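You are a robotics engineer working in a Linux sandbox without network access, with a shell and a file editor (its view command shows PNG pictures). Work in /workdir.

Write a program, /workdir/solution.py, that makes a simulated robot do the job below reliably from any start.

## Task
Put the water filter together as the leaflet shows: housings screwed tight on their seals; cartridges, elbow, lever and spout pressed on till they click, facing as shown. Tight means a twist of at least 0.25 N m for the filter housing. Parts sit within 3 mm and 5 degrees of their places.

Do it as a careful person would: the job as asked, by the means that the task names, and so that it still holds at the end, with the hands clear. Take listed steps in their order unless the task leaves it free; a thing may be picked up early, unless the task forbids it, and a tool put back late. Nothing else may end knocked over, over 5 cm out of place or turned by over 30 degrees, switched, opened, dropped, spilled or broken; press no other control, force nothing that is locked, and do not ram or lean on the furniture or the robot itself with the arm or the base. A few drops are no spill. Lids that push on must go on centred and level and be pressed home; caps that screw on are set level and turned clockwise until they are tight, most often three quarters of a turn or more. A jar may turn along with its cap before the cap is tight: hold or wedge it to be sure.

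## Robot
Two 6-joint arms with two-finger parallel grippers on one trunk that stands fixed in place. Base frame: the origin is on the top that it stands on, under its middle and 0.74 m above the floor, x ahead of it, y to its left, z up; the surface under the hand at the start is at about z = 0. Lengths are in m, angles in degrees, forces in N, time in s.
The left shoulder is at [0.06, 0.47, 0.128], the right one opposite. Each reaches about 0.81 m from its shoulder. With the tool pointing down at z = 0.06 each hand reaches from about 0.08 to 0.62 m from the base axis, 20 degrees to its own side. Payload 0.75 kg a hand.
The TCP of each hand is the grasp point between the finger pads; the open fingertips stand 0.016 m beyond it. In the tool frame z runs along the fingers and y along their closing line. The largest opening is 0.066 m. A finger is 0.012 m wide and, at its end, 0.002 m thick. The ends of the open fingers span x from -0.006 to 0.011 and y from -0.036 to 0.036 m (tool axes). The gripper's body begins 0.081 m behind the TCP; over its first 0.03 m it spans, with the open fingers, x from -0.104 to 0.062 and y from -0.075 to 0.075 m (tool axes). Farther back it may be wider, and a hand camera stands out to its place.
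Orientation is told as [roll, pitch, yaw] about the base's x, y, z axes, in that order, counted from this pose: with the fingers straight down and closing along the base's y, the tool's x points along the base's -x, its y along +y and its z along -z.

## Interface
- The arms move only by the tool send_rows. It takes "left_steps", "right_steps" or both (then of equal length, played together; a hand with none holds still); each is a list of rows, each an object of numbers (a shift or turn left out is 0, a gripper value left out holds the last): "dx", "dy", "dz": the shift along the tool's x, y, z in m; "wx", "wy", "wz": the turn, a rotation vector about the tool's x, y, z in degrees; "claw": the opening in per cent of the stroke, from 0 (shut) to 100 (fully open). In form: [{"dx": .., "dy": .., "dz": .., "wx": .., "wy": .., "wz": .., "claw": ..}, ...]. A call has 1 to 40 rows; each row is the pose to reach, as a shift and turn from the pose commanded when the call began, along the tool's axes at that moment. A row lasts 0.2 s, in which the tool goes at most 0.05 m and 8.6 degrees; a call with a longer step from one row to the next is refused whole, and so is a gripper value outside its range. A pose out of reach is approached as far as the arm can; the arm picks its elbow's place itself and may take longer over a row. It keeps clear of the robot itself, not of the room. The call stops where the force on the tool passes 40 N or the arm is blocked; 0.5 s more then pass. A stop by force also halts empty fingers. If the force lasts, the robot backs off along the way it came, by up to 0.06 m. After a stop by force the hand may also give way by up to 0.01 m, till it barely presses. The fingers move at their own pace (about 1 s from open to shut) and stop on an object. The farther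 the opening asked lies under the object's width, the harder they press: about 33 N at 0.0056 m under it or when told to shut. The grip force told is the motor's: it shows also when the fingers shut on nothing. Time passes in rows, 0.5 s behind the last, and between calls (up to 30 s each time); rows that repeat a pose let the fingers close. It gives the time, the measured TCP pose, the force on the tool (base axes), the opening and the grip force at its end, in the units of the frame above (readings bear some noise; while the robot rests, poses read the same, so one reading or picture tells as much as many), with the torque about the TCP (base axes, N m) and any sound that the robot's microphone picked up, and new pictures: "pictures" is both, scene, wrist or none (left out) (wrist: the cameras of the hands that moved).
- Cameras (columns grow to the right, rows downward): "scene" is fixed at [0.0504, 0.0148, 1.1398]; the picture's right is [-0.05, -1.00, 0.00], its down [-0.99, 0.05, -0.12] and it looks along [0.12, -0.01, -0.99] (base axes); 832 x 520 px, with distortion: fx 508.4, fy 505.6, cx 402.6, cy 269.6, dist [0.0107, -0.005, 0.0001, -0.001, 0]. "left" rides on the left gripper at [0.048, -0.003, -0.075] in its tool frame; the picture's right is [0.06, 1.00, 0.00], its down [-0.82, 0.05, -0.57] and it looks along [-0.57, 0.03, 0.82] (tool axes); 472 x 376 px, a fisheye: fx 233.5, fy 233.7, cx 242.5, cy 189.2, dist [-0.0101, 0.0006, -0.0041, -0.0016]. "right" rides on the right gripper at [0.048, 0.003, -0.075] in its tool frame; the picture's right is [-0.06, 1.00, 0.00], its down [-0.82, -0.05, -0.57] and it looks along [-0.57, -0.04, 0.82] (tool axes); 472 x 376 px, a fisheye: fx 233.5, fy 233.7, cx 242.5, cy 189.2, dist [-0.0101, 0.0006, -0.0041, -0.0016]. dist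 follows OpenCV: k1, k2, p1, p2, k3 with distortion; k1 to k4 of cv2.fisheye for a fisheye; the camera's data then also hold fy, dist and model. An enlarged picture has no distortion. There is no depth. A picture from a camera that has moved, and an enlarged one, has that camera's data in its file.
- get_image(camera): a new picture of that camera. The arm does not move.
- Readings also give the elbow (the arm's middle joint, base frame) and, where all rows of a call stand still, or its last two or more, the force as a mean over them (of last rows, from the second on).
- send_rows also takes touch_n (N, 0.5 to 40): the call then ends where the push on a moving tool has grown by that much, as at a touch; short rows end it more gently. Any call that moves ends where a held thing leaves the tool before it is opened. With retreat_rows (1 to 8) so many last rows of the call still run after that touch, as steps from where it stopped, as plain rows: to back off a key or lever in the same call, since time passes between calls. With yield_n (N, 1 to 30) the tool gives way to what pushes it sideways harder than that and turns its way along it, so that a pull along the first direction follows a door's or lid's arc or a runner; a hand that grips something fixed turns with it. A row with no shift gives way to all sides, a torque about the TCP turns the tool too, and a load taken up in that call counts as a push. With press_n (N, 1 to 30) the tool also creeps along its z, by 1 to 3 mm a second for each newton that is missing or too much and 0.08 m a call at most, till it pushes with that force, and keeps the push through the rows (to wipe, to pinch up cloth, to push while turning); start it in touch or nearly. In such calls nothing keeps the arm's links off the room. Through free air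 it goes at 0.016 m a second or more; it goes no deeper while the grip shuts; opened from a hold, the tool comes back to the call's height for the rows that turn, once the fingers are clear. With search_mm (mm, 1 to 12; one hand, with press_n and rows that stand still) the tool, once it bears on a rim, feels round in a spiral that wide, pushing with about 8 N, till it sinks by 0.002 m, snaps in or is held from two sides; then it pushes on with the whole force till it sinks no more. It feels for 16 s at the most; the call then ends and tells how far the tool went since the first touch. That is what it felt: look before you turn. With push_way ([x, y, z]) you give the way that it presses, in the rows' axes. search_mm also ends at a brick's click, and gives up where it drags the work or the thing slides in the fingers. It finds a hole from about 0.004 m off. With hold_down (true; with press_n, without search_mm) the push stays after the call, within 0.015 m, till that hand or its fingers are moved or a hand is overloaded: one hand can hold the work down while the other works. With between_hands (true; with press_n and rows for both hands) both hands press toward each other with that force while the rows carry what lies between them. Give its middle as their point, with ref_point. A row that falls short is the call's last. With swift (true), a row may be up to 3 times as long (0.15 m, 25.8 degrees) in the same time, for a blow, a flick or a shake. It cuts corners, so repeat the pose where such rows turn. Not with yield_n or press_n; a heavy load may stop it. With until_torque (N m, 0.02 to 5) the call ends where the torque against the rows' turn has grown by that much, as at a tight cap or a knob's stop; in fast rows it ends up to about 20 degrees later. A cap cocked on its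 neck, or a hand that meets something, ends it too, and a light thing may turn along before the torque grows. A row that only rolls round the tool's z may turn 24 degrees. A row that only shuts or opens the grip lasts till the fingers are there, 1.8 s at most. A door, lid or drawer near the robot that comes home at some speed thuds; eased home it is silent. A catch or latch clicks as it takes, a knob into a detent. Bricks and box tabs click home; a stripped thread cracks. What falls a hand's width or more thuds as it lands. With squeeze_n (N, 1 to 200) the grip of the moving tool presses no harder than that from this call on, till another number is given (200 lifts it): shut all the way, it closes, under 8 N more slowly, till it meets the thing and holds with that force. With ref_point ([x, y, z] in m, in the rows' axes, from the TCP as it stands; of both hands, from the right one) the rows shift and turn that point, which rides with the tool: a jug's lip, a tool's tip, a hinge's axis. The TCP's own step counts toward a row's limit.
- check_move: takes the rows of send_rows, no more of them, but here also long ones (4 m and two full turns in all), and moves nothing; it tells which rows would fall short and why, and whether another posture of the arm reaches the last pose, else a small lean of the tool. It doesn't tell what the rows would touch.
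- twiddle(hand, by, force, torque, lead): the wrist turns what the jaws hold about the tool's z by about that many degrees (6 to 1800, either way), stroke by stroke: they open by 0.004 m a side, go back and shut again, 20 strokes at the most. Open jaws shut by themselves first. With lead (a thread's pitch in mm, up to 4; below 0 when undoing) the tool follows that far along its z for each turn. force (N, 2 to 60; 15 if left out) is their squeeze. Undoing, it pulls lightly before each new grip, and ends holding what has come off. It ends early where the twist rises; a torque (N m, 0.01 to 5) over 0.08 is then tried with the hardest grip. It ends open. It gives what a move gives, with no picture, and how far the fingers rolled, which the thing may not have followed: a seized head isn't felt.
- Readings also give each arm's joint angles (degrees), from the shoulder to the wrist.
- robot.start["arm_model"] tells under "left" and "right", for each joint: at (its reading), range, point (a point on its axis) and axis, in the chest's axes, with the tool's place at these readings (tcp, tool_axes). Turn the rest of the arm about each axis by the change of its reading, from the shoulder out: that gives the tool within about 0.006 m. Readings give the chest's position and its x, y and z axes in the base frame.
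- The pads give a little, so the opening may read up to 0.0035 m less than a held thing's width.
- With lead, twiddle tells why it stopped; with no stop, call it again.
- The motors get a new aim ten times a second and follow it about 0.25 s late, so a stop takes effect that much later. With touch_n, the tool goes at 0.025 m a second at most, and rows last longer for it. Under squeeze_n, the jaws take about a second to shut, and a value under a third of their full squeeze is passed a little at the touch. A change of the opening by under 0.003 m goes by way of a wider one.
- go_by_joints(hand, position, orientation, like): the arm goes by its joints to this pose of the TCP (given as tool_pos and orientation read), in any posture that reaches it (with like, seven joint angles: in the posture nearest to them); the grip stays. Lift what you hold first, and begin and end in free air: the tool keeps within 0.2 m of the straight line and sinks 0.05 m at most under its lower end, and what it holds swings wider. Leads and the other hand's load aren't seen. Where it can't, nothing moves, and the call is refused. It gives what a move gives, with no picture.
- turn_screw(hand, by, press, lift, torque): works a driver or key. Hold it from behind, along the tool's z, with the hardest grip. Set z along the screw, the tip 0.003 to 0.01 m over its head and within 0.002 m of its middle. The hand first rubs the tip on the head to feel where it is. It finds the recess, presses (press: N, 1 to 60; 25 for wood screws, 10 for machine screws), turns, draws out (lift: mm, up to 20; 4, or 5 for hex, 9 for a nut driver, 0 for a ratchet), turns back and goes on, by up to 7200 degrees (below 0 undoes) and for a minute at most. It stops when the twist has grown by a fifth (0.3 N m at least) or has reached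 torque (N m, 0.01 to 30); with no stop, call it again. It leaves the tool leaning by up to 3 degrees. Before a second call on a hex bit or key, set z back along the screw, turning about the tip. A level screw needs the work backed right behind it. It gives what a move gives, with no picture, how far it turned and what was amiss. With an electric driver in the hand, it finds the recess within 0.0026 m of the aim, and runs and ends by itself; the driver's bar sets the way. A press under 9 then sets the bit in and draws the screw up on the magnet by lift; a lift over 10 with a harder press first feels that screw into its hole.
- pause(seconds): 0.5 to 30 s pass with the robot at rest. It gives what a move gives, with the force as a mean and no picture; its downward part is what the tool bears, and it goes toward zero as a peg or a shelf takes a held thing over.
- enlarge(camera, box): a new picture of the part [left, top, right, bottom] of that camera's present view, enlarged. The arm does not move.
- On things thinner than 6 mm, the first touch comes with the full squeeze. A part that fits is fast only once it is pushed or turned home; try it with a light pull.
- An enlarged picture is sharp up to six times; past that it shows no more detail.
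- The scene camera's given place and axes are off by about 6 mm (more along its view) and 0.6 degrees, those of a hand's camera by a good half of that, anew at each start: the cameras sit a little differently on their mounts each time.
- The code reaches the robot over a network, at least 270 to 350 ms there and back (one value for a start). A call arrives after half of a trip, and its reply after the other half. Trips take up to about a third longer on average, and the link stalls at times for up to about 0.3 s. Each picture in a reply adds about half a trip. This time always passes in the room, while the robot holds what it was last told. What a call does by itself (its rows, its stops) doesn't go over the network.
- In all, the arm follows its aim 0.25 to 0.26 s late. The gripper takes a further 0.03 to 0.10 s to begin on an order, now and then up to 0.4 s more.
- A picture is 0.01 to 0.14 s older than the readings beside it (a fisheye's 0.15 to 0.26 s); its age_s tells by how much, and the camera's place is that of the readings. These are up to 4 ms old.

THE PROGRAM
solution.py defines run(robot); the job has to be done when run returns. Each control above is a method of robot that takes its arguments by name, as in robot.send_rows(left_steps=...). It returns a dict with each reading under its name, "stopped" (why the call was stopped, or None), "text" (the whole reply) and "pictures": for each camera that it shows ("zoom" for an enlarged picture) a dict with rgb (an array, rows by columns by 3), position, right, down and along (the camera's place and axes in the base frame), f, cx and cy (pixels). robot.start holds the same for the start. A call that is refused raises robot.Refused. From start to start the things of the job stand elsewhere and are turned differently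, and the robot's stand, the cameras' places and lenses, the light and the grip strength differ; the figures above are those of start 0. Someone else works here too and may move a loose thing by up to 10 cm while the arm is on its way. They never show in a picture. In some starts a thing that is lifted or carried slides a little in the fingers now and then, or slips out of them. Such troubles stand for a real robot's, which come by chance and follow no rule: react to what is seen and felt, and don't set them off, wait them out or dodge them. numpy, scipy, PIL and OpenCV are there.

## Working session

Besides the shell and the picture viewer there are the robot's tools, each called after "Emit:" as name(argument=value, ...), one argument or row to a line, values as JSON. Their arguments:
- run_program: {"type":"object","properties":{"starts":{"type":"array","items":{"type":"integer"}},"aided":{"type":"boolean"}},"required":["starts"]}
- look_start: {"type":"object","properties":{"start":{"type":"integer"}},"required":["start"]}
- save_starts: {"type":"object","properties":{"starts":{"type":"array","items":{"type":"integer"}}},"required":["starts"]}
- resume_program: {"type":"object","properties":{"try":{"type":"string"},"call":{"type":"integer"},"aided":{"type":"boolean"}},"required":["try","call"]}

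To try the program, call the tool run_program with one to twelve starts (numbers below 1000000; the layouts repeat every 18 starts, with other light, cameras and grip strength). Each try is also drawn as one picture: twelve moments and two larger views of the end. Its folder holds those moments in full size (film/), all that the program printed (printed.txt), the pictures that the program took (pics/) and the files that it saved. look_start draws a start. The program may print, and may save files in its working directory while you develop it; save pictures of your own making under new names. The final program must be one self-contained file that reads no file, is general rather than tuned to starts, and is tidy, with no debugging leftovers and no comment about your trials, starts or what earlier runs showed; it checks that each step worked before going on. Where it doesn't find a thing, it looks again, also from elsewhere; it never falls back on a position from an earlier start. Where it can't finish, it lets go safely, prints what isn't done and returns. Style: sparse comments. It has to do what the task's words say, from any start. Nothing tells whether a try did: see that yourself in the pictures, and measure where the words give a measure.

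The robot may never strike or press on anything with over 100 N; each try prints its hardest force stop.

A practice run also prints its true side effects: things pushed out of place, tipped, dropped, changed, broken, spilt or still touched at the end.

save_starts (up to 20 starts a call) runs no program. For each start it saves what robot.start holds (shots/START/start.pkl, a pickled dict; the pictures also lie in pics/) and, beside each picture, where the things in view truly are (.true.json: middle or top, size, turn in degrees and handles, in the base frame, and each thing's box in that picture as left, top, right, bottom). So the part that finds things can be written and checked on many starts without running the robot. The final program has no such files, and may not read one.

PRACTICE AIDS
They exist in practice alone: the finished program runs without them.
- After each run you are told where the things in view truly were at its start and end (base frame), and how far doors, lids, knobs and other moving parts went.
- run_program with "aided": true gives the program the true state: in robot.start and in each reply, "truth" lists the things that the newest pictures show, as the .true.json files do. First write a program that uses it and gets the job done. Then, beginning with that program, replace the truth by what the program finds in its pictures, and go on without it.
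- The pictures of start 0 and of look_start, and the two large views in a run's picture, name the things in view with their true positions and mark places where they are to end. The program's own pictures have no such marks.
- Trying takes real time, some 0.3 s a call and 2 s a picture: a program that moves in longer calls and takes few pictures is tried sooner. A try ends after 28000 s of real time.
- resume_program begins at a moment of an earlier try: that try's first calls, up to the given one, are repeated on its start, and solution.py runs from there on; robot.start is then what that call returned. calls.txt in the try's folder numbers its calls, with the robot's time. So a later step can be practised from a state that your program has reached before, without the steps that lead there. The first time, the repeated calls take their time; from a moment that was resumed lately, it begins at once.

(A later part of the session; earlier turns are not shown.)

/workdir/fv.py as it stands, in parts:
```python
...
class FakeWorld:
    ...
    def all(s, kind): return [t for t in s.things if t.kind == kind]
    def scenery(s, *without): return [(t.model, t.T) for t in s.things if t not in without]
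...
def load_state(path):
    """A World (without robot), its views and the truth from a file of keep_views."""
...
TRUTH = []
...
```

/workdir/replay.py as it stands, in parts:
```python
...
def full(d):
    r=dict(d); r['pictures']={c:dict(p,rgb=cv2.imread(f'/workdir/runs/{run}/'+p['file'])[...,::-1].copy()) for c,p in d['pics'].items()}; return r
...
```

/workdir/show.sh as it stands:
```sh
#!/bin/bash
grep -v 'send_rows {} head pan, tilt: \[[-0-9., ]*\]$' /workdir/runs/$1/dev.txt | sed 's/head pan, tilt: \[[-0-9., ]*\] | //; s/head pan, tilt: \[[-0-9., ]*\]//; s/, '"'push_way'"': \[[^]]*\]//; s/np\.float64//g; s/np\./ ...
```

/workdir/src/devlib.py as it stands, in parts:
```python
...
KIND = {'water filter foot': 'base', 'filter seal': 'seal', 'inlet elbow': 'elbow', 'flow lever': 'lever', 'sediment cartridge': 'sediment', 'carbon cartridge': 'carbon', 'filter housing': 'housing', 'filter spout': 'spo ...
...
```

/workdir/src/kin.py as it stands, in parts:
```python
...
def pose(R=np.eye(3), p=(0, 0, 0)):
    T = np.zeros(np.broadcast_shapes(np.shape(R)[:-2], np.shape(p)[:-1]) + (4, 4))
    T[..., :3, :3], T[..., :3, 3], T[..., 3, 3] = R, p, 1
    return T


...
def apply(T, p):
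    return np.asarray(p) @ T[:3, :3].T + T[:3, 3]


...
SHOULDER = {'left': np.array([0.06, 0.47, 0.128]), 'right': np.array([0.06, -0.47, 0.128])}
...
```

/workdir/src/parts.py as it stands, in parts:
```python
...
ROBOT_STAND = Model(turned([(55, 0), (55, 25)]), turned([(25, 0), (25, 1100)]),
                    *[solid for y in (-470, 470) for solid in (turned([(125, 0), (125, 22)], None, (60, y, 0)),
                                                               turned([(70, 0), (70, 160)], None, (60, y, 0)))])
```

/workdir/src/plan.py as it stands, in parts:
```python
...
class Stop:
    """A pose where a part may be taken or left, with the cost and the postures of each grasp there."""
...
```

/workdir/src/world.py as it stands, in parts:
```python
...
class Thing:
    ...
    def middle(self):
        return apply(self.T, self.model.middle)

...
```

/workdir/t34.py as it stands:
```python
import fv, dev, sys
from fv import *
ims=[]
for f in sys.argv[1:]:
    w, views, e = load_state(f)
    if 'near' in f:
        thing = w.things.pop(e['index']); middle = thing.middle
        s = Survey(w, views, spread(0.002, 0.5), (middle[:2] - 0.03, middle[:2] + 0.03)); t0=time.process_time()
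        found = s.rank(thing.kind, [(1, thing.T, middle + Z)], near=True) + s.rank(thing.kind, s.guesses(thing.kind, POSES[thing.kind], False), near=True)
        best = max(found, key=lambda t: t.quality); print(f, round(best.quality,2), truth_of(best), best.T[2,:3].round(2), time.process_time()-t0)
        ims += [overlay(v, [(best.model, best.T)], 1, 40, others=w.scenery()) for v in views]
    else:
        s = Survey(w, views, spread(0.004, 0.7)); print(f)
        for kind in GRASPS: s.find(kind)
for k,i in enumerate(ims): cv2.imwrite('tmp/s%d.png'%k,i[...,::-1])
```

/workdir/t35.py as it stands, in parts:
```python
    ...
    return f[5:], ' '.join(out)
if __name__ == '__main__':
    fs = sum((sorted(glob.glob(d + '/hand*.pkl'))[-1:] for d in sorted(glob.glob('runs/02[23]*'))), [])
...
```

```bash
cd /workdir; for s in 72 74 76 78 80 82; do echo "== $s"; ./show.sh 024_start$s | grep -E 'can be brought' | cut -c1-100 | tr '\n' ';'; echo; ls runs/024_start$s | grep state | tr '\n' ' '; echo; done; cat src/kin.py | sed -n 1,167p
```

```text
== 72
[464 1024s] TROUBLE no lever can be brought to its place;[581 1292s] TROUBLE no lever can be brought to its place;[726 1642s] TROUBLE no sediment can be brought to its place;[810 1851s] TROUBLE no sediment can be brought to its place;
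state0107.pkl state0224.pkl state0359.pkl state0465.pkl state0582.pkl state0598.pkl state0727.pkl state0811.pkl state0826.pkl state0911.pkl state1131.pkl state1312.pkl state1513.pkl state1632.pkl 
== 74
[404 976s] TROUBLE no seal can be brought to its place;[1008 2266s] TROUBLE no lever can be brought to its place;[1110 2494s] TROUBLE no lever can be brought to its place;[1838 3912s] TROUBLE no housing can be brought to its place;[1940 4145s] TROUBLE no housing can be brought to its place;[2048 4392s] TROUBLE no housing can be brought to its place;
state0122.pkl state0280.pkl state0404.pkl state0405.pkl state0572.pkl state0700.pkl state0890.pkl state1009.pkl state1111.pkl state1125.pkl state1285.pkl state1511.pkl state1659.pkl state1683.pkl state1839.pkl state1941.pkl state2049.pkl state2062.pkl 
== 76
[224 521s] TROUBLE no seal can be brought to its place;[470 1024s] TROUBLE no lever can be brought to its place;[485 1057s] TROUBLE no lever can be brought to its place;[873 1855s] TROUBLE no housing can be brought to its place;[979 2116s] TROUBLE no housing can be brought to its place;[1098 2392s] TROUBLE no housing can be brought to its place;
state0085.pkl state0225.pkl state0306.pkl state0433.pkl state0471.pkl state0486.pkl state0501.pkl state0589.pkl state0685.pkl state0874.pkl state0980.pkl state1099.pkl state1115.pkl state1264.pkl 
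== 78
[290 665s] TROUBLE no seal can be brought to its place;[927 2022s] TROUBLE no sediment can be brought to its place;[1031 2286s] TROUBLE no sediment can be brought to its place;[1163 2578s] TROUBLE no carbon can be brought to its place;[1266 2822s] TROUBLE no carbon can be brought to its place;
state0100.pkl state0291.pkl state0347.pkl state0390.pkl state0405.pkl state0590.pkl state0787.pkl state0928.pkl state1032.pkl state1052.pkl state1164.pkl state1267.pkl state1286.pkl state1575.pkl state1734.pkl state1795.pkl state1810.pkl 
== 80
[264 612s] TROUBLE no seal can be brought to its place;[409 897s] TROUBLE no elbow can be brought to its place;[424 927s] TROUBLE no elbow can be brought to its place;[558 1188s] TROUBLE no sediment can be brought to its place;[574 1240s] TROUBLE no sediment can be brought to its place;
state0105.pkl state0265.pkl state0316.pkl state0384.pkl state0410.pkl state0425.pkl state0445.pkl state0532.pkl state0559.pkl state0575.pkl state0592.pkl state0674.pkl state0814.pkl state0906.pkl 
== 82
[426 926s] TROUBLE no lever can be brought to its place;[534 1189s] TROUBLE no lever can be brought to its place;
state0094.pkl state0203.pkl state0324.pkl state0427.pkl state0535.pkl state0548.pkl state0735.pkl state0903.pkl state1155.pkl 
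"""Puts the water filter together: seals, elbow, lever, cartridges, housings and spout."""
import re
from functools import lru_cache

import cv2
import numpy as np
from scipy.linalg import block_diag
from scipy.optimize import linprog
from scipy.sparse.csgraph import dijkstra
from scipy.spatial import ConvexHull
from scipy.spatial.transform import Rotation

X, Y, Z = np.eye(3)


# ---- Geometry

def unit(v):
    return v / (np.linalg.norm(v, axis=-1, keepdims=True) + 1e-12)


def ramp(x, lo, hi):
    return np.clip((x - lo) / (hi - lo), 0, 1)


def rot(v):
    return Rotation.from_rotvec(v).as_matrix()


def rotvec(R):
    return Rotation.from_matrix(R).as_rotvec()


def spin(axis, angle):
    i, j = (axis + 1) % 3, (axis + 2) % 3
    R = np.zeros(np.shape(angle) + (3, 3))
    R[..., axis, axis] = 1
    R[..., i, i] = R[..., j, j] = np.cos(angle)
    R[..., j, i], R[..., i, j] = np.sin(angle), -np.sin(angle)
    return R


def rx(degrees):
    return spin(0, np.radians(degrees))


def ry(degrees):
    return spin(1, np.radians(degrees))


def rz(degrees):
    return spin(2, np.radians(degrees))


def pose(R=np.eye(3), p=(0, 0, 0)):
    T = np.zeros(np.broadcast_shapes(np.shape(R)[:-2], np.shape(p)[:-1]) + (4, 4))
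    T[..., :3, :3], T[..., :3, 3], T[..., 3, 3] = R, p, 1
    return T


def inv(T):
    return np.linalg.inv(T)


def apply(T, p):
    return np.asarray(p) @ T[:3, :3].T + T[:3, 3]


def raised(T, height):
    return pose(p=np.multiply.outer(height, Z)) @ T


def backed(T, distance):
    return T @ pose(p=np.multiply.outer(distance, -Z))


def nudged(T, x, about):
    R = rot(x[3:])
    return pose(R @ T[:3, :3], about + x[:3] + R @ (T[:3, 3] - about))


def gap(T, start, about):
    """The shift of a point, and the turn about it, that lead from start to T."""
    return np.r_[apply(T @ inv(start), about) - about, rotvec(T[:3, :3] @ start[:3, :3].T)]


def heading(v):
    return np.degrees(np.arctan2(v[1], v[0]))


def angle_between(a, b):
    return np.degrees(np.arccos(np.clip(np.sum(unit(a) * unit(b), -1), -1, 1)))


def spread(shift, turn, R=np.eye(3), arm=np.zeros(3)):
    """Covariance of a pose from its deviations (m, degrees) along the axes R, at the end of an arm from the pivot."""
    A = np.kron(np.eye(2), R) * np.r_[np.broadcast_to(shift, 3), np.radians(np.broadcast_to(turn, 3))]
    A[:3] += np.cross(A[3:].T, arm).T
    return A @ A.T


# ---- Arm kinematics

SHOULDER = {'left': np.array([0.06, 0.47, 0.128]), 'right': np.array([0.06, -0.47, 0.128])}
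LINKS = ((2, (0, 0, 0)), (1, (0.06, 0, 0.3)), (1, (0, 0, 0.3)), (2, (0, 0, 0)), (1, (0, 0, 0.2)), (2, (0, 0, 0)))
LIMITS = np.array([[-130, -95, 26, -162, -80, -166], [130, 63, 165, 162, 118, 166]])
DOWN = np.diag([-1.0, 1, -1])
STROKE = 0.066


def chain(side, q):
    """The frames of the six joints; the last one is the tool's."""
    R, p, frames = np.eye(3), SHOULDER[side], []
    for k, (axis, link) in enumerate(LINKS):
        R = R @ spin(axis, q[..., k])
        frames.append(pose(R, p))
        p = p + R @ link
    return frames


def tool_at(side, q):
    return chain(side, q)[-1]


def jacobian(side, q, about):
    frames = np.array(chain(side, q))
    axes = np.array([F[:3, axis] for F, (axis, _) in zip(frames, LINKS)])
    return np.c_[np.cross(axes, about - frames[:, :3, 3]), axes].T


def postures(side, T):
    """Joint angles for tool poses, with the wrist bent down and bent up; NaN out of reach."""
    w = T[..., :3, 3] - 0.2 * T[..., :3, 2] - SHOULDER[side]
    r, upper, kink = np.hypot(w[..., 0], w[..., 1]), np.hypot(0.06, 0.3), np.arctan2(0.06, 0.3)
    cos = (r * r + w[..., 2] ** 2 - upper ** 2 - 0.09) / (0.6 * upper)
    bend = np.arccos(np.where(np.abs(cos) < 1, cos, np.nan))
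    waist = np.arctan2(w[..., 1], w[..., 0])
    shoulder = np.arctan2(r, w[..., 2]) - np.arctan2(0.3 * np.sin(bend), upper + 0.3 * np.cos(bend)) - kink
    W = np.swapaxes(spin(2, waist) @ spin(1, shoulder + bend + kink), -1, -2) @ T[..., :3, :3]
    return np.stack([np.stack([waist, shoulder, bend + kink, np.arctan2(s * W[..., 1, 2], s * W[..., 0, 2]),
                               s * np.arccos(np.clip(W[..., 2, 2], -1, 1)),
                               np.arctan2(s * W[..., 2, 1], -s * W[..., 2, 0])], -1) for s in (1, -1)])


def posture_near(side, T, like):
    q = like + (postures(side, T) - like + np.pi) % (2 * np.pi) - np.pi
    far = np.abs(q - like).sum(-1)
    return np.where((far[1] < far[0])[..., None], q[1], q[0])


def strain(q):
    """A cost that grows toward the joints' limits and is infinite beyond them."""
    d = np.degrees(q)
    room = np.minimum(d - LIMITS[0], LIMITS[1] - d)
    room[..., 4] = np.minimum(room[..., 4], np.maximum(98 - d[..., 4], 120 - np.abs(d[..., 5])))
    return np.where(room.min(-1) > 0, np.sum(ramp(room, 22, 0) ** 2, -1), np.inf)


def straight(side, q, T, about=None):
    """Joint angles along the straight way from q to the tool pose T."""
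    start = tool_at(side, q)
    about = start[:3, 3] if about is None else about
    way, path = gap(T, start, about), [q]
    steps = int(max(np.linalg.norm(way[:3]) / 0.008, np.linalg.norm(way[3:]) / 0.06)) + 1
    for k in range(1, steps + 1):
        path.append(posture_near(side, nudged(start, way * k / steps, about), path[-1]))
```

```bash
cd /workdir; cat > t36.py <<'E'
# top view of states, and why a part has no plan
import fv, dev, sys
from fv import *
def top(w, mark=None, truth=(), S=700):
    im = np.full((int(0.85*S), int(1.5*S), 3), 235, np.uint8)
    px = lambda p: np.int32(np.c_[(0.78 - p[:,1]) * S, (0.75 - p[:,0]) * S])
    for m, T, c in [(ROBOT_STAND, pose(), (150,150,150))] + [(t.model, t.T, (0,0,255) if t is mark else (90,90,90)) for t in w.things]:
        for s in m.solids:
            cv2.polylines(im, [cv2.convexHull(px(apply(T, s.a)))], True, c, 1)
    cv2.polylines(im, [px(np.array([[-0.1, w.walls[1]], [w.walls[0], w.walls[1]], [w.walls[0], -0.8]]))], False, (0,150,0), 1)
    for t in truth:
        cv2.circle(im, tuple(px(np.array([t['centre']]))[0]), 2, (255,0,0), -1)
    return im
CASES = [('72_0727','sediment'),('74_1009','lever'),('76_0471','lever'),('78_0928','sediment'),('78_1164','carbon'),('80_0410','elbow'),('80_0559','sediment')]
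if __name__ == '__main__':
  for k,(c,kind) in enumerate(CASES):
    w, _, e = load_state('runs/024_start%s/state%s.pkl' % tuple(c.split('_')))
    w.scenery()
    ths = [t for t in w.all(kind) if t.seat is None]
    th = ths[0] if ths else None
    im = top(w, th, TRUTH); cv2.putText(im, c+kind, (10,30), 0, 1, (0,0,0), 2); cv2.imwrite('tmp/s%d.png'%k, im)
    if th:
        st = Stop(w, th, th.T)
        print(c, kind, th.middle.round(3), th.T[:3,2].round(2), {s: int(np.isfinite(st.cost[s]).sum()) for s in SHOULDER}, [t for t in TRUTH if KIND[t['name']]==kind][0]['centre'])
E
OMP_NUM_THREADS=1 python t36.py; cat mont.py; python mont.py 2 900 tmp/s[0-6].png
```

```text
72_0727 sediment [ 0.065 -0.016  0.02 ] [-0.13  0.99  0.  ] {'left': 0, 'right': 0} [0.067, -0.015, 0.019]
74_1009 lever [ 0.267 -0.02   0.006] [ 1.    0.03 -0.  ] {'left': 0, 'right': 0} [0.27, -0.021, 0.008]
76_0471 lever [ 0.249 -0.166  0.007] [ 0.11  0.99 -0.03] {'left': 0, 'right': 0} [0.244, -0.16, 0.008]
78_0928 sediment [0.533 0.091 0.018] [ 0.01  1.   -0.  ] {'left': 0, 'right': 0} [0.271, 0.059, 0.05]
78_1164 carbon [ 0.215 -0.039  0.017] [-0.85 -0.53  0.01] {'left': 1, 'right': 1} [0.227, -0.043, 0.019]
80_0410 elbow [0.594 0.237 0.009] [-0.95 -0.31 -0.  ] {'left': 0, 'right': 0} [0.604, 0.236, 0.011]
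80_0559 sediment [0.559 0.291 0.016] [ 0.98 -0.19 -0.  ] {'left': 0, 'right': 0} [0.568, 0.287, 0.019]
import sys,cv2,numpy as np
n=int(sys.argv[1]); s=int(sys.argv[2]); ims=[cv2.imread(f) for f in sys.argv[3:]]
ims=[cv2.resize(i,None,fx=s/max(i.shape[:2]),fy=s/max(i.shape[:2]),interpolation=cv2.INTER_AREA) if max(i.shape[:2])!=s else i for i in ims]
H=max(i.shape[0] for i in ims); W=max(i.shape[1] for i in ims)
ims=[np.pad(i,((0,H-i.shape[0]),(0,W-i.shape[1]),(0,0))) for i in ims]
while len(ims)%n: ims.append(0*ims[0])
cv2.imwrite('/workdir/tmp/a.png',np.vstack([np.hstack(ims[k:k+n]) for k in range(0,len(ims),n)]))
```

View /workdir/tmp/a.png

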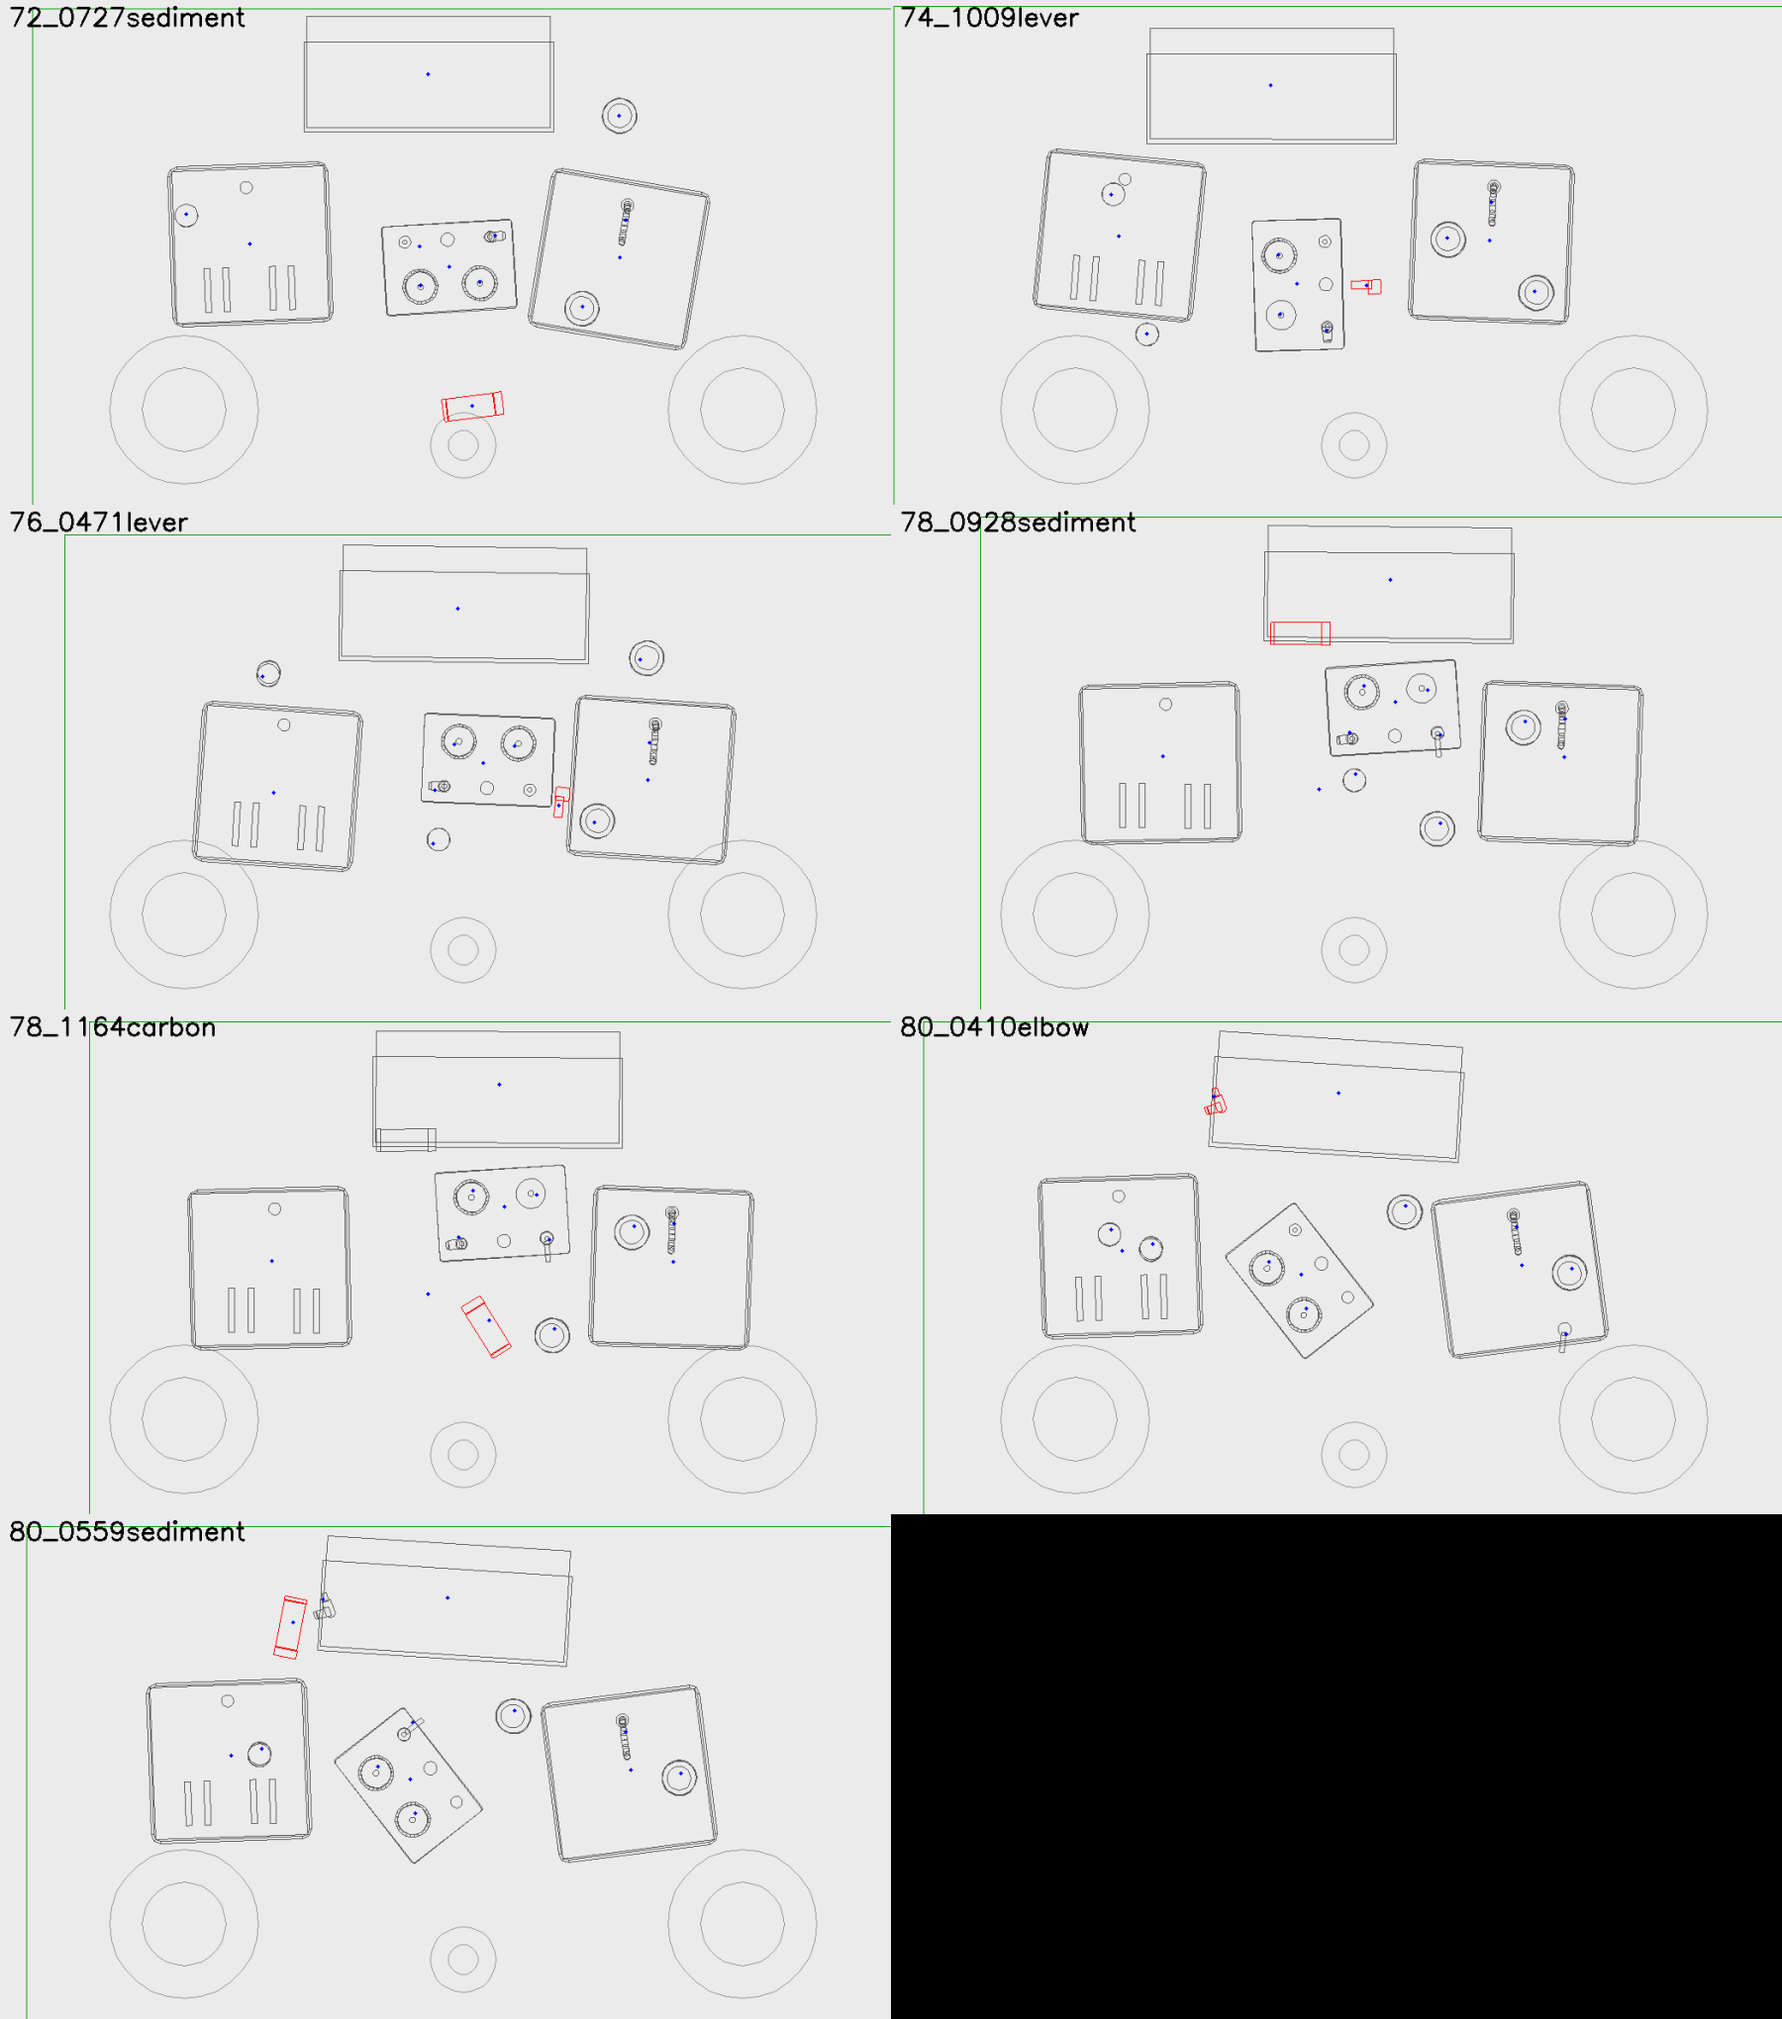

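```bash
cd /workdir; for r in runs/022_* runs/023_*; do n=$(basename $r); echo "$n $(./show.sh $n | tail -1 | cut -c1-40) :: $(./show.sh $n | grep -E 'TROUBLE' | cut -c1-90 | sed 's/TROUBLE//' | head -6 | tr '\n' ';')"; done; cat src/solid.py | head -100
```

```text
022_start37 [817 1792s] END cpu 173.416640884 :: [288 628s]  the lever does not click;[356 753s]  the right arm was stopped in row 5 (right hand): the force on the tool ;[394 836s]  the lever has come loose again;[738 1587s]  no spout can be brought to its place;[751 1625s]  no spout can be brought to its place;[762 1655s]  no spout can be brought to its place;
022_start38 [633 1350s] END cpu 107.986954058 :: 
022_start40 [640 1292s] END cpu 74.677121138 :: [225 459s]  the lever is not where it was;[452 871s]  the housing is not tight on its seal;
022_start41 [591 1168s] END cpu 75.998607837 :: 
022_start42 [837 1673s] END cpu 75.327119995 :: [474 874s]  the housing does not go in;[578 1093s]  the fingers missed the housing;[754 1525s]  the fingers missed the housing;
022_start43 [585 1175s] END cpu 72.822074889 :: [209 401s]  no lever can be brought to its place;
022_start44 [698 1425s] END cpu 97.730515148 :: [138 322s]  the left arm was stopped in row 3 (left hand): the force on the tool pa;[197 425s]  the elbow is not where it was;
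022_start45 [657 1326s] END cpu 85.089998255 :: [251 498s]  the lever is not where it was;
022_start46 [621 1325s] END cpu 89.205117388 :: 
022_start47 [665 1401s] END cpu 134.072648142 :: [584 1210s]  no spout can be brought to its place;[598 1247s]  no spout can be brought to its place;[610 1274s]  no spout can be brought to its place;[621 1298s]  no spout can be brought to its place;[632 1322s]  no spout can be brought to its place;[643 1348s]  no spout can be brought to its place;
022_start48 [611 1279s] END cpu 63.943170958 :: 
022_start53 [721 1458s] END cpu 87.925175015 :: [121 277s]  the left arm was stopped in row 3 (left hand): the force on the tool pa;[318 624s]  the sediment does not click;[345 684s]  the sediment does not click;[373 742s]  the sediment does not click;
023_start17 [656 1308s] END cpu 98.542756597 :: [167 367s]  the left arm was stopped in row 6 (left hand): the force on the tool pa;
023_start54 [756 1562s] END cpu 135.771291008 :: [470 980s]  the housing slipped out of the fingers;[510 1056s]  the base is not where it was;[551 1140s]  the base is not where it was;
023_start55 [700 1505s] END cpu 167.009676071 :: [199 468s]  the elbow is not where it was;
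023_start57 [667 1311s] END cpu 79.255789992 :: 
023_start63 [674 1424s] END cpu 99.190246518 :: [637 1352s]  out of the right arm's reach;
023_start65 [760 1500s] END cpu 113.064066724 :: 
023_start67 [1141 3004s] END cpu 867.069324833 :: [625 1286s]  the spout slipped out of the fingers;[762 1722s]  no spout can be brought to its place;[870 2096s]  no spout can be brought to its place;[977 2444s]  no spout can be brought to its place;[1085 2820s]  no spout can be brought to its place;
023_start68 [633 1314s] END cpu 94.250184207 :: [561 1179s]  the base is not where it was;
023_start69 [640 1352s] END cpu 102.485579884 :: 
023_start70 [731 1494s] END cpu 113.728965385 :: [675 1378s]  the spout faces the wrong way;
023_start71 [649 1281s] END cpu 88.02201451 :: 
023_start9 [652 1367s] END cpu 102.86351577 :: 


# ---- Models

class Solid:
    """A convex piece of a model, from corners in mm. One without a colour has no outline to fit."""

    def __init__(self, corners, colour=None):
        p = np.asarray(corners, float) / 1000
        hull = ConvexHull(p)
        eq, self.colour = hull.equations, colour
        face, k = np.divmod(np.arange(3 * len(eq)), 3)
        other = hull.neighbors.ravel()
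        keep = (face < other) & (np.sum(eq[face, :3] * eq[other, :3], 1) < 1 - 1e-7)
        face, other, k = face[keep], other[keep], k[keep]
        self.a, self.b = p[hull.simplices[face, (k + 1) % 3]], p[hull.simplices[face, (k + 2) % 3]]
        self.sides = eq[face], eq[other]
        self.planes = eq[np.unique(np.round(eq, 6) + 0.0, axis=0, return_index=True)[1]]
        self.corners = p[hull.vertices]
        self.middle, self.half = (p.min(0) + p.max(0)) / 2, np.ptp(p, axis=0) / 2
        self.radius = np.linalg.norm(p - self.middle, axis=1).max()

    def hit(self, eye, rays):
        depth = np.full(len(rays), np.inf)
        to = self.middle - eye
        near = np.flatnonzero(to @ to - (rays @ to) ** 2 < self.radius ** 2)
        if len(near):
            slope = rays[near] @ self.planes[:, :3].T
            t = -(self.planes[:, :3] @ eye + self.planes[:, 3]) / (slope + 1e-15)
            enter, leave = np.where(slope < 0, t, 0).max(1), np.where(slope < 0, np.inf, t).min(1)
            depth[near] = np.where((enter < leave) & (enter > 0), enter, np.inf)
        return depth

    def outline(self, eye, step):
        """Points, tangents and outward directions of the silhouette."""
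        front, back = (side[:, :3] @ eye + side[:, 3] > 0 for side in self.sides)
        a, b = self.a[front != back], self.b[front != back]
        length = np.linalg.norm(b - a, axis=1)
        ends = np.cumsum(length)
        s = np.arange(0.5 * step, length.sum() - 1e-9, step)
        i = np.searchsorted(ends, s)
        along = (b - a)[i] / length[i, None]
        p = b[i] - along * (ends[i] - s)[:, None]
        out = unit(np.cross(along, p - eye))
        return p, along, out * np.sign(np.sum(out * (p - self.middle), 1))[:, None]


class Model:
    def __init__(self, *solids):
        self.solids = solids
        self.corners = p = np.vstack([s.corners for s in solids])
        self.middle, self.half = (p.min(0) + p.max(0)) / 2, np.ptp(p, axis=0) / 2
        self.radius = np.linalg.norm(p - self.middle, axis=1).max()


def turned(profile, colour=None, at=(0, 0, 0), R=np.eye(3)):
    """A solid of revolution from (radius, height) pairs."""
    a = np.arange(28) * 2 * np.pi / 28
    p = np.vstack([np.c_[1.004 * r * np.cos(a), 1.004 * r * np.sin(a), h + 0 * a] for r, h in profile])
    return Solid(p @ R.T + at, colour)


def block(lo, hi, colour=None, fillet=0.0):
    signs = np.array([(i, j, k) for i in (-1, 1) for j in (-1, 1) for k in (-1, 1)])
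    core = np.where(signs < 0, lo, hi) - signs * fillet
    fan = unit(np.array([v for v in np.ndindex(3, 3, 3) if max(v) == 2], float))
    return Solid(np.vstack([c + fillet * fan * s for c, s in zip(core, signs)]), colour)


def swept(sections, colour):
    return [Solid(np.vstack(pair), colour) for pair in zip(sections[:-1], sections[1:])]


def cast(scene, eye, rays):
    """Depth and colour of the first solid that each ray meets, and its number; scene: [(model, pose)]."""
    depth, first, colours = np.full(len(rays), np.inf), np.full(len(rays), -1), []
    for model, T in scene:
        e, r = (eye - T[:3, 3]) @ T[:3, :3], rays @ T[:3, :3]
        to = model.middle - e
        if np.any(to @ to - np.maximum(r @ to, 0) ** 2 < model.radius ** 2):
            for solid in model.solids:
                d = solid.hit(e, r)
                first[d < depth] = len(colours)
                depth = np.minimum(d, depth)
                colours.append(solid.colour or '')
    return depth, np.array(colours + [''])[first], first


def distances(points, scene, cap):
    """Distance from points to the nearest solid, where it is under cap."""
    best = np.array(cap, float)
    for model, T in scene:
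        p = (points - T[:3, 3]) @ T[:3, :3]
        near = np.flatnonzero((np.abs(p - model.middle) - model.half).max(1) < best)
        for solid in model.solids if len(near) else ():
            box = np.linalg.norm(np.maximum(np.abs(p[near] - solid.middle) - solid.half, 0), axis=1)
            i, box = near[box < best[near]], box[box < best[near]]
            d = (p[i] @ solid.planes[:, :3].T + solid.planes[:, 3]).max(1)
            best[i] = np.minimum(best[i], np.where(box > 0, np.maximum(d, box), d))
    return best
```

```bash
cd /workdir; ls runs/024_start78 | grep near | tr '\n' ' '; OMP_NUM_THREADS=1 python t34.py runs/024_start78/near0183.pkl runs/024_start78/near0814.pkl runs/024_start78/near0832.pkl; python mont.py 3 520 tmp/s[0-8].png; cat src/fit.py
```

```text
near0065.pkl near0075.pkl near0085.pkl near0183.pkl near0192.pkl near0318.pkl near0371.pkl near0432.pkl near0616.pkl near0709.pkl near0814.pkl near0823.pkl near0832.pkl near0870.pkl near1077.pkl near1314.pkl near1349.pkl near1612.pkl near1834.pkl near1844.pkl near1862.pkl near1888.pkl   rank sediment ['1.00/0.39'] (True, 'est-true [-14.9, 1.9, 1.8] yaw -3.5/-67 tilt 9.7/0')
  rank sediment ['0.82/0.90', '0.71/0.43', '0.54/0.33', '0.50/0.33', '0.48/0.32'] (True, 'est-true [-10.3, 3.4, 0.1] yaw 3.0/-67 tilt 1.2/0')
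runs/024_start78/near0183.pkl 0.9 est-true [-10.3, 3.4, 0.1] yaw 3.0/-67 tilt 1.2/0 [-0.02 -0.01  1.  ] 2.111403526
  rank sediment ['1.00/0.34'] (True, 'est-true [-12.8, 0.1, 1.4] yaw -5.4/-71 tilt 9.6/0')
  rank sediment ['0.90/0.33', '0.48/0.29', '0.47/0.28', '0.47/0.27', '0.45/0.27'] (True, 'est-true [-11.5, 1.7, 1.6] yaw 0.8/-71 tilt 9.9/0')
runs/024_start78/near0814.pkl 0.34 est-true [-12.8, 0.1, 1.4] yaw -5.4/-71 tilt 9.6/0 [-0.06 -0.16  0.99] 1.9598082690000003
  rank sediment ['1.00/0.93'] (True, 'est-true [266.5, 26.8, -31.4] yaw 0.1/-71 tilt 91.9/0')
  rank sediment ['0.60/0.94', '0.59/0.93', '0.64/0.77', '0.52/0.35', '0.51/0.29'] (True, 'est-true [264.4, 32.1, -34.5] yaw 0.1/-71 tilt 91.6/0')
runs/024_start78/near0832.pkl 0.94 est-true [264.4, 32.1, -34.5] yaw 0.1/-71 tilt 91.6/0 [-0.08  1.   -0.03] 1.8406215440000002


# ---- Fitting models to pictures

def tones(rgb):
    """Log brightness and two log colour ratios of balanced colours."""
    l = np.log(rgb + 10.0)
    return (l[..., 0] + l[..., 1] + l[..., 2]) / 3, l[..., 0] - l[..., 1], l[..., 2] - l[..., 1]


def looks(colour, rgb):
    """How well balanced colours fit a material, 0 to 1."""
    y, a, b = tones(rgb)
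    if colour == 'blue':
        return ramp(b - a, 0.25, 0.65)
    if colour == 'glossy':
        return ramp(b, 0.02, 0.16)
    if colour == 'red':
        return ramp(a + 0.5 * b, 0.35, 0.7) * ramp(a, 0.3, 0.6)
    if colour == 'wood':
        return ramp(a - b, 0.28, 0.42) * ramp(a + 0.5 * b, 0.4, 0.25) * ramp(b, -0.08, -0.18)
    if colour == 'brass':
        return ramp(b, -0.3, -0.6)
    plain = ramp(np.abs(a - b), 0.42, 0.24)
    if colour in ('white', 'ivory'):
        return plain * ramp(y, 4.1, 4.7)
    if colour == 'black':
        return np.maximum(plain, ramp(y, 3.85, 3.6) * ramp(np.abs(a - b), 0.6, 0.45)) * ramp(y, 4.45, 4.1)
    if colour == 'grey':
        return plain * ramp(y, 3.7, 4.2)
    return np.ones_like(y)


def akin(a, b):
    return np.any([np.isin(a, kin) & np.isin(b, kin) for kin in (('white', 'ivory'), ('blue', 'glossy'))], 0) | (a == b)


def balance(rgb, before=None):
    """Gains that bring the table's wood to a standard colour."""
    pixels = rgb[::3, ::3].reshape(-1, 3).astype(float)
    y, a, b = tones(pixels)
    wood = pixels[(a - b > 0.5) & (a + 0.5 * b < 0.3) & (b < -0.2) & (b > -0.7) & (y > 3.9)]
    if len(wood) < 0.04 * len(pixels):
        return np.array([0.95, 1.03, 1.13]) if before is None else before
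    return np.array([128, 97, 70]) / np.median(wood, 0)


def silhouette(model, T, eye, f, others=()):
    """A model's visible outline: points, tangents, outward directions, and the colours on both sides."""
    e, found = apply(inv(T), eye), []
    for n, s in enumerate(model.solids):
        if s.colour:
            p, along, out = s.outline(e, max(0.0008, 3 * max(np.linalg.norm(s.middle - e), s.radius) / f))
            found.append((apply(T, p), along @ T[:3, :3].T, out @ T[:3, :3].T, np.full(len(p), n)))
    p, along, out, own = map(np.concatenate, zip(*found))
    far = np.linalg.norm(p - eye, axis=1)
    side = out * np.maximum(0.0003, 1.2 * far / f)[:, None]
    depth, colour, first = (x.reshape(2, -1) for x in cast([(model, T), *others], eye, unit(np.vstack([p - side, p + side]) - eye)))
    keep = (first[0] == own) & (depth[1] > far + np.where(colour[0] == colour[1], 0.005, -0.002))
    colour[colour == 'white top'] = 'white'
    return p[keep], along[keep], out[keep], *colour[:, keep]


def contour(view, model, T, others=()):
    """The outline in a view: points, their pixels and normals, and the colours on both sides."""
    p, along, out, inner, outer = silhouette(model, T, view.T[:3, 3], view.f, [*others, *view.blockers])
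    uv = view.project(p)
    normal = unit(view.project(p + along * 1e-4) - uv)[:, ::-1] * [-1, 1]
    normal *= np.sign(np.sum(normal * (view.project(p + out * 1e-4) - uv), 1))[:, None]
    keep = view.shows(uv)
    return p[keep], uv[keep], normal[keep], inner[keep], outer[keep]


def edges(view, uv, normal, inner, outer, reach):
    """The four likeliest places of each outline point along its normal, with their merits."""
    s = np.arange(-reach - 3, reach + 13)
    at = (uv[:, None] + normal[:, None] * s[:, None]).astype(np.float32)
    side = (normal[:, None, ::-1] * [0.8, -0.8]).astype(np.float32)
    line = sum(cv2.remap(view.image, at + d, None, cv2.INTER_LINEAR, borderMode=cv2.BORDER_REPLICATE) for d in (side, -side)) / 2
    within, beyond = (line[:, :-4] + line[:, 1:-3]) / 2, (line[:, 3:-1] + line[:, 4:]) / 2
    dy, da, db = (q - p for p, q in zip(tones(within), tones(beyond)))
    contrast = dy ** 2 + 2 * da ** 2 + 2 * db ** 2
    merit = contrast / (contrast + np.array([{'chrome': 0.07, 'ivory': 0.11}.get(c, 0.2) for c in inner])[:, None] ** 2)
    for c in set(inner):
        i = inner == c
        like, alone = looks(c, line[i]), ~akin(inner[i], outer[i])[:, None]
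        merit[i] *= 0.03 + np.maximum(like[:, :-4], like[:, 1:-3])
        if c == 'glossy':
            like = np.where(np.isin(outer[i], ('grey', 'white'))[:, None], looks('blue', line[i]), like)
        if c in ('blue', 'glossy', 'red', 'black'):
            merit[i] *= 1 - 0.9 * like[:, 4:] * alone
        elif c == 'white':
            merit[i] *= 1 - 0.8 * like[:, 4:] * ramp(dy[i], -0.2, 0)
        elif c == 'chrome':
            merit[i] *= 0.05 + 1 / (1 + sum(np.roll(contrast[i], -k, 1) for k in range(4, 10)) / 0.04)
    i = (outer == 'white') & (inner != 'white')
    merit[i] *= 0.1 + looks('white', line[i, 4:])
    slope = np.linalg.norm(line[:, 3:-1] - line[:, 1:-3], axis=2)
    a, b, c = slope[:, :-2], slope[:, 1:-1], slope[:, 2:]
    merit = merit[:, 1:-1] * ((b >= a) & (b > c) & (s[3:-3] <= reach)) * view.shows(at[:, 3:-3])
    place = s[3:-3] + 0.5 * (a - c) / np.minimum(a - 2 * b + c, -1e-6)
    best = np.argsort(-merit, 1)[:, :4]
    return np.take_along_axis(place * (merit > 0), best, 1), np.take_along_axis(merit, best, 1)


def settle(J, crease, place, merit, prior, pull, reach, swell):
    """Robust solution of the linearised edge fit, narrowing from reach to a pixel; the outline may swell a little."""
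    x, scale = np.zeros(7), np.linalg.norm(J[:, :3], axis=1)
    blur, J = np.hypot(0.45, np.where(crease, 0.0012, 0.00025) * scale), np.c_[J, scale * ~crease]
    prior, pull = block_diag(prior, swell ** -2), np.r_[pull, 0]
    for width in np.geomspace(reach / 2, max(0.6, reach / 8), 9):
        miss = place - (J @ x)[:, None]
        w = merit * np.exp(-0.5 * (miss / np.maximum(width, 1.3 * blur)[:, None]) ** 2)
        w *= (min(1.0, 40 / len(J)) / np.maximum(blur, width / 3) ** 2 / (w.sum(1) + 0.12))[:, None]
        H = (J * w.sum(1)[:, None]).T @ J
        x = np.linalg.solve(H + prior, J.T @ (w * place).sum(1) + pull)
    miss = (place - (J @ x)[:, None]) / (2.2 * blur[:, None])
    H = H[:6, :6] - np.outer(H[6, :6], H[6, :6]) / (H + prior)[6, 6]
    global SWELL; SWELL = x[6]  #dev
    return x[:6], H, np.minimum(1, 1.5 * merit * np.exp(-0.5 * miss ** 2)).max(1)


class Fit:
    """A model's pose refined on the edges in some views; doubt is the covariance of the expected pose."""

    def __init__(self, views, model, expected, doubt, others=(), start=None):
        T, prior, info, reach = expected if start is None else start, np.linalg.inv(doubt), 0, None
        for passes in range(6):
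            about, found = apply(T, model.middle), []
            for view in views:
                p, uv, normal, inner, outer = contour(view, model, T, others)
                if len(p) > 3:
                    G = np.einsum('ni,nij->nj', normal, view.slopes(p))
                    found.append((np.c_[G, np.cross(p - about, G)], view, uv, normal, inner, outer))
            if not found:
                self.score, self.count = 0.0, 0
                break
            J = np.vstack([row[0] for row in found])
            reach = (reach + 1) // 2 if reach else int(np.clip(2.5 * np.sqrt(np.sum(J @ doubt * J, 1).max()), 6, 40))
            rows = [(row[4] == row[5], *edges(*row[1:], max(reach, 4))) for row in found]
            x, info, support = settle(J, *map(np.concatenate, zip(*rows)), prior, prior @ gap(expected, T, about),
                                      max(reach, 4), 0.0004 if model.solids[0].colour == 'chrome' else 0.0001)
            weight = np.concatenate([np.where(akin(*row[4:]), 0.15, 1) for row in found])
            T, self.score, self.count = nudged(T, x, about), np.average(support, weights=weight), weight.sum()
            if reach <= 5 and passes:
                break
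        self.T, self.doubt = T, np.linalg.inv(prior + info)
        self.miss = gap(T, expected, apply(expected, model.middle))
        self.surprise = self.miss @ prior @ self.miss
```

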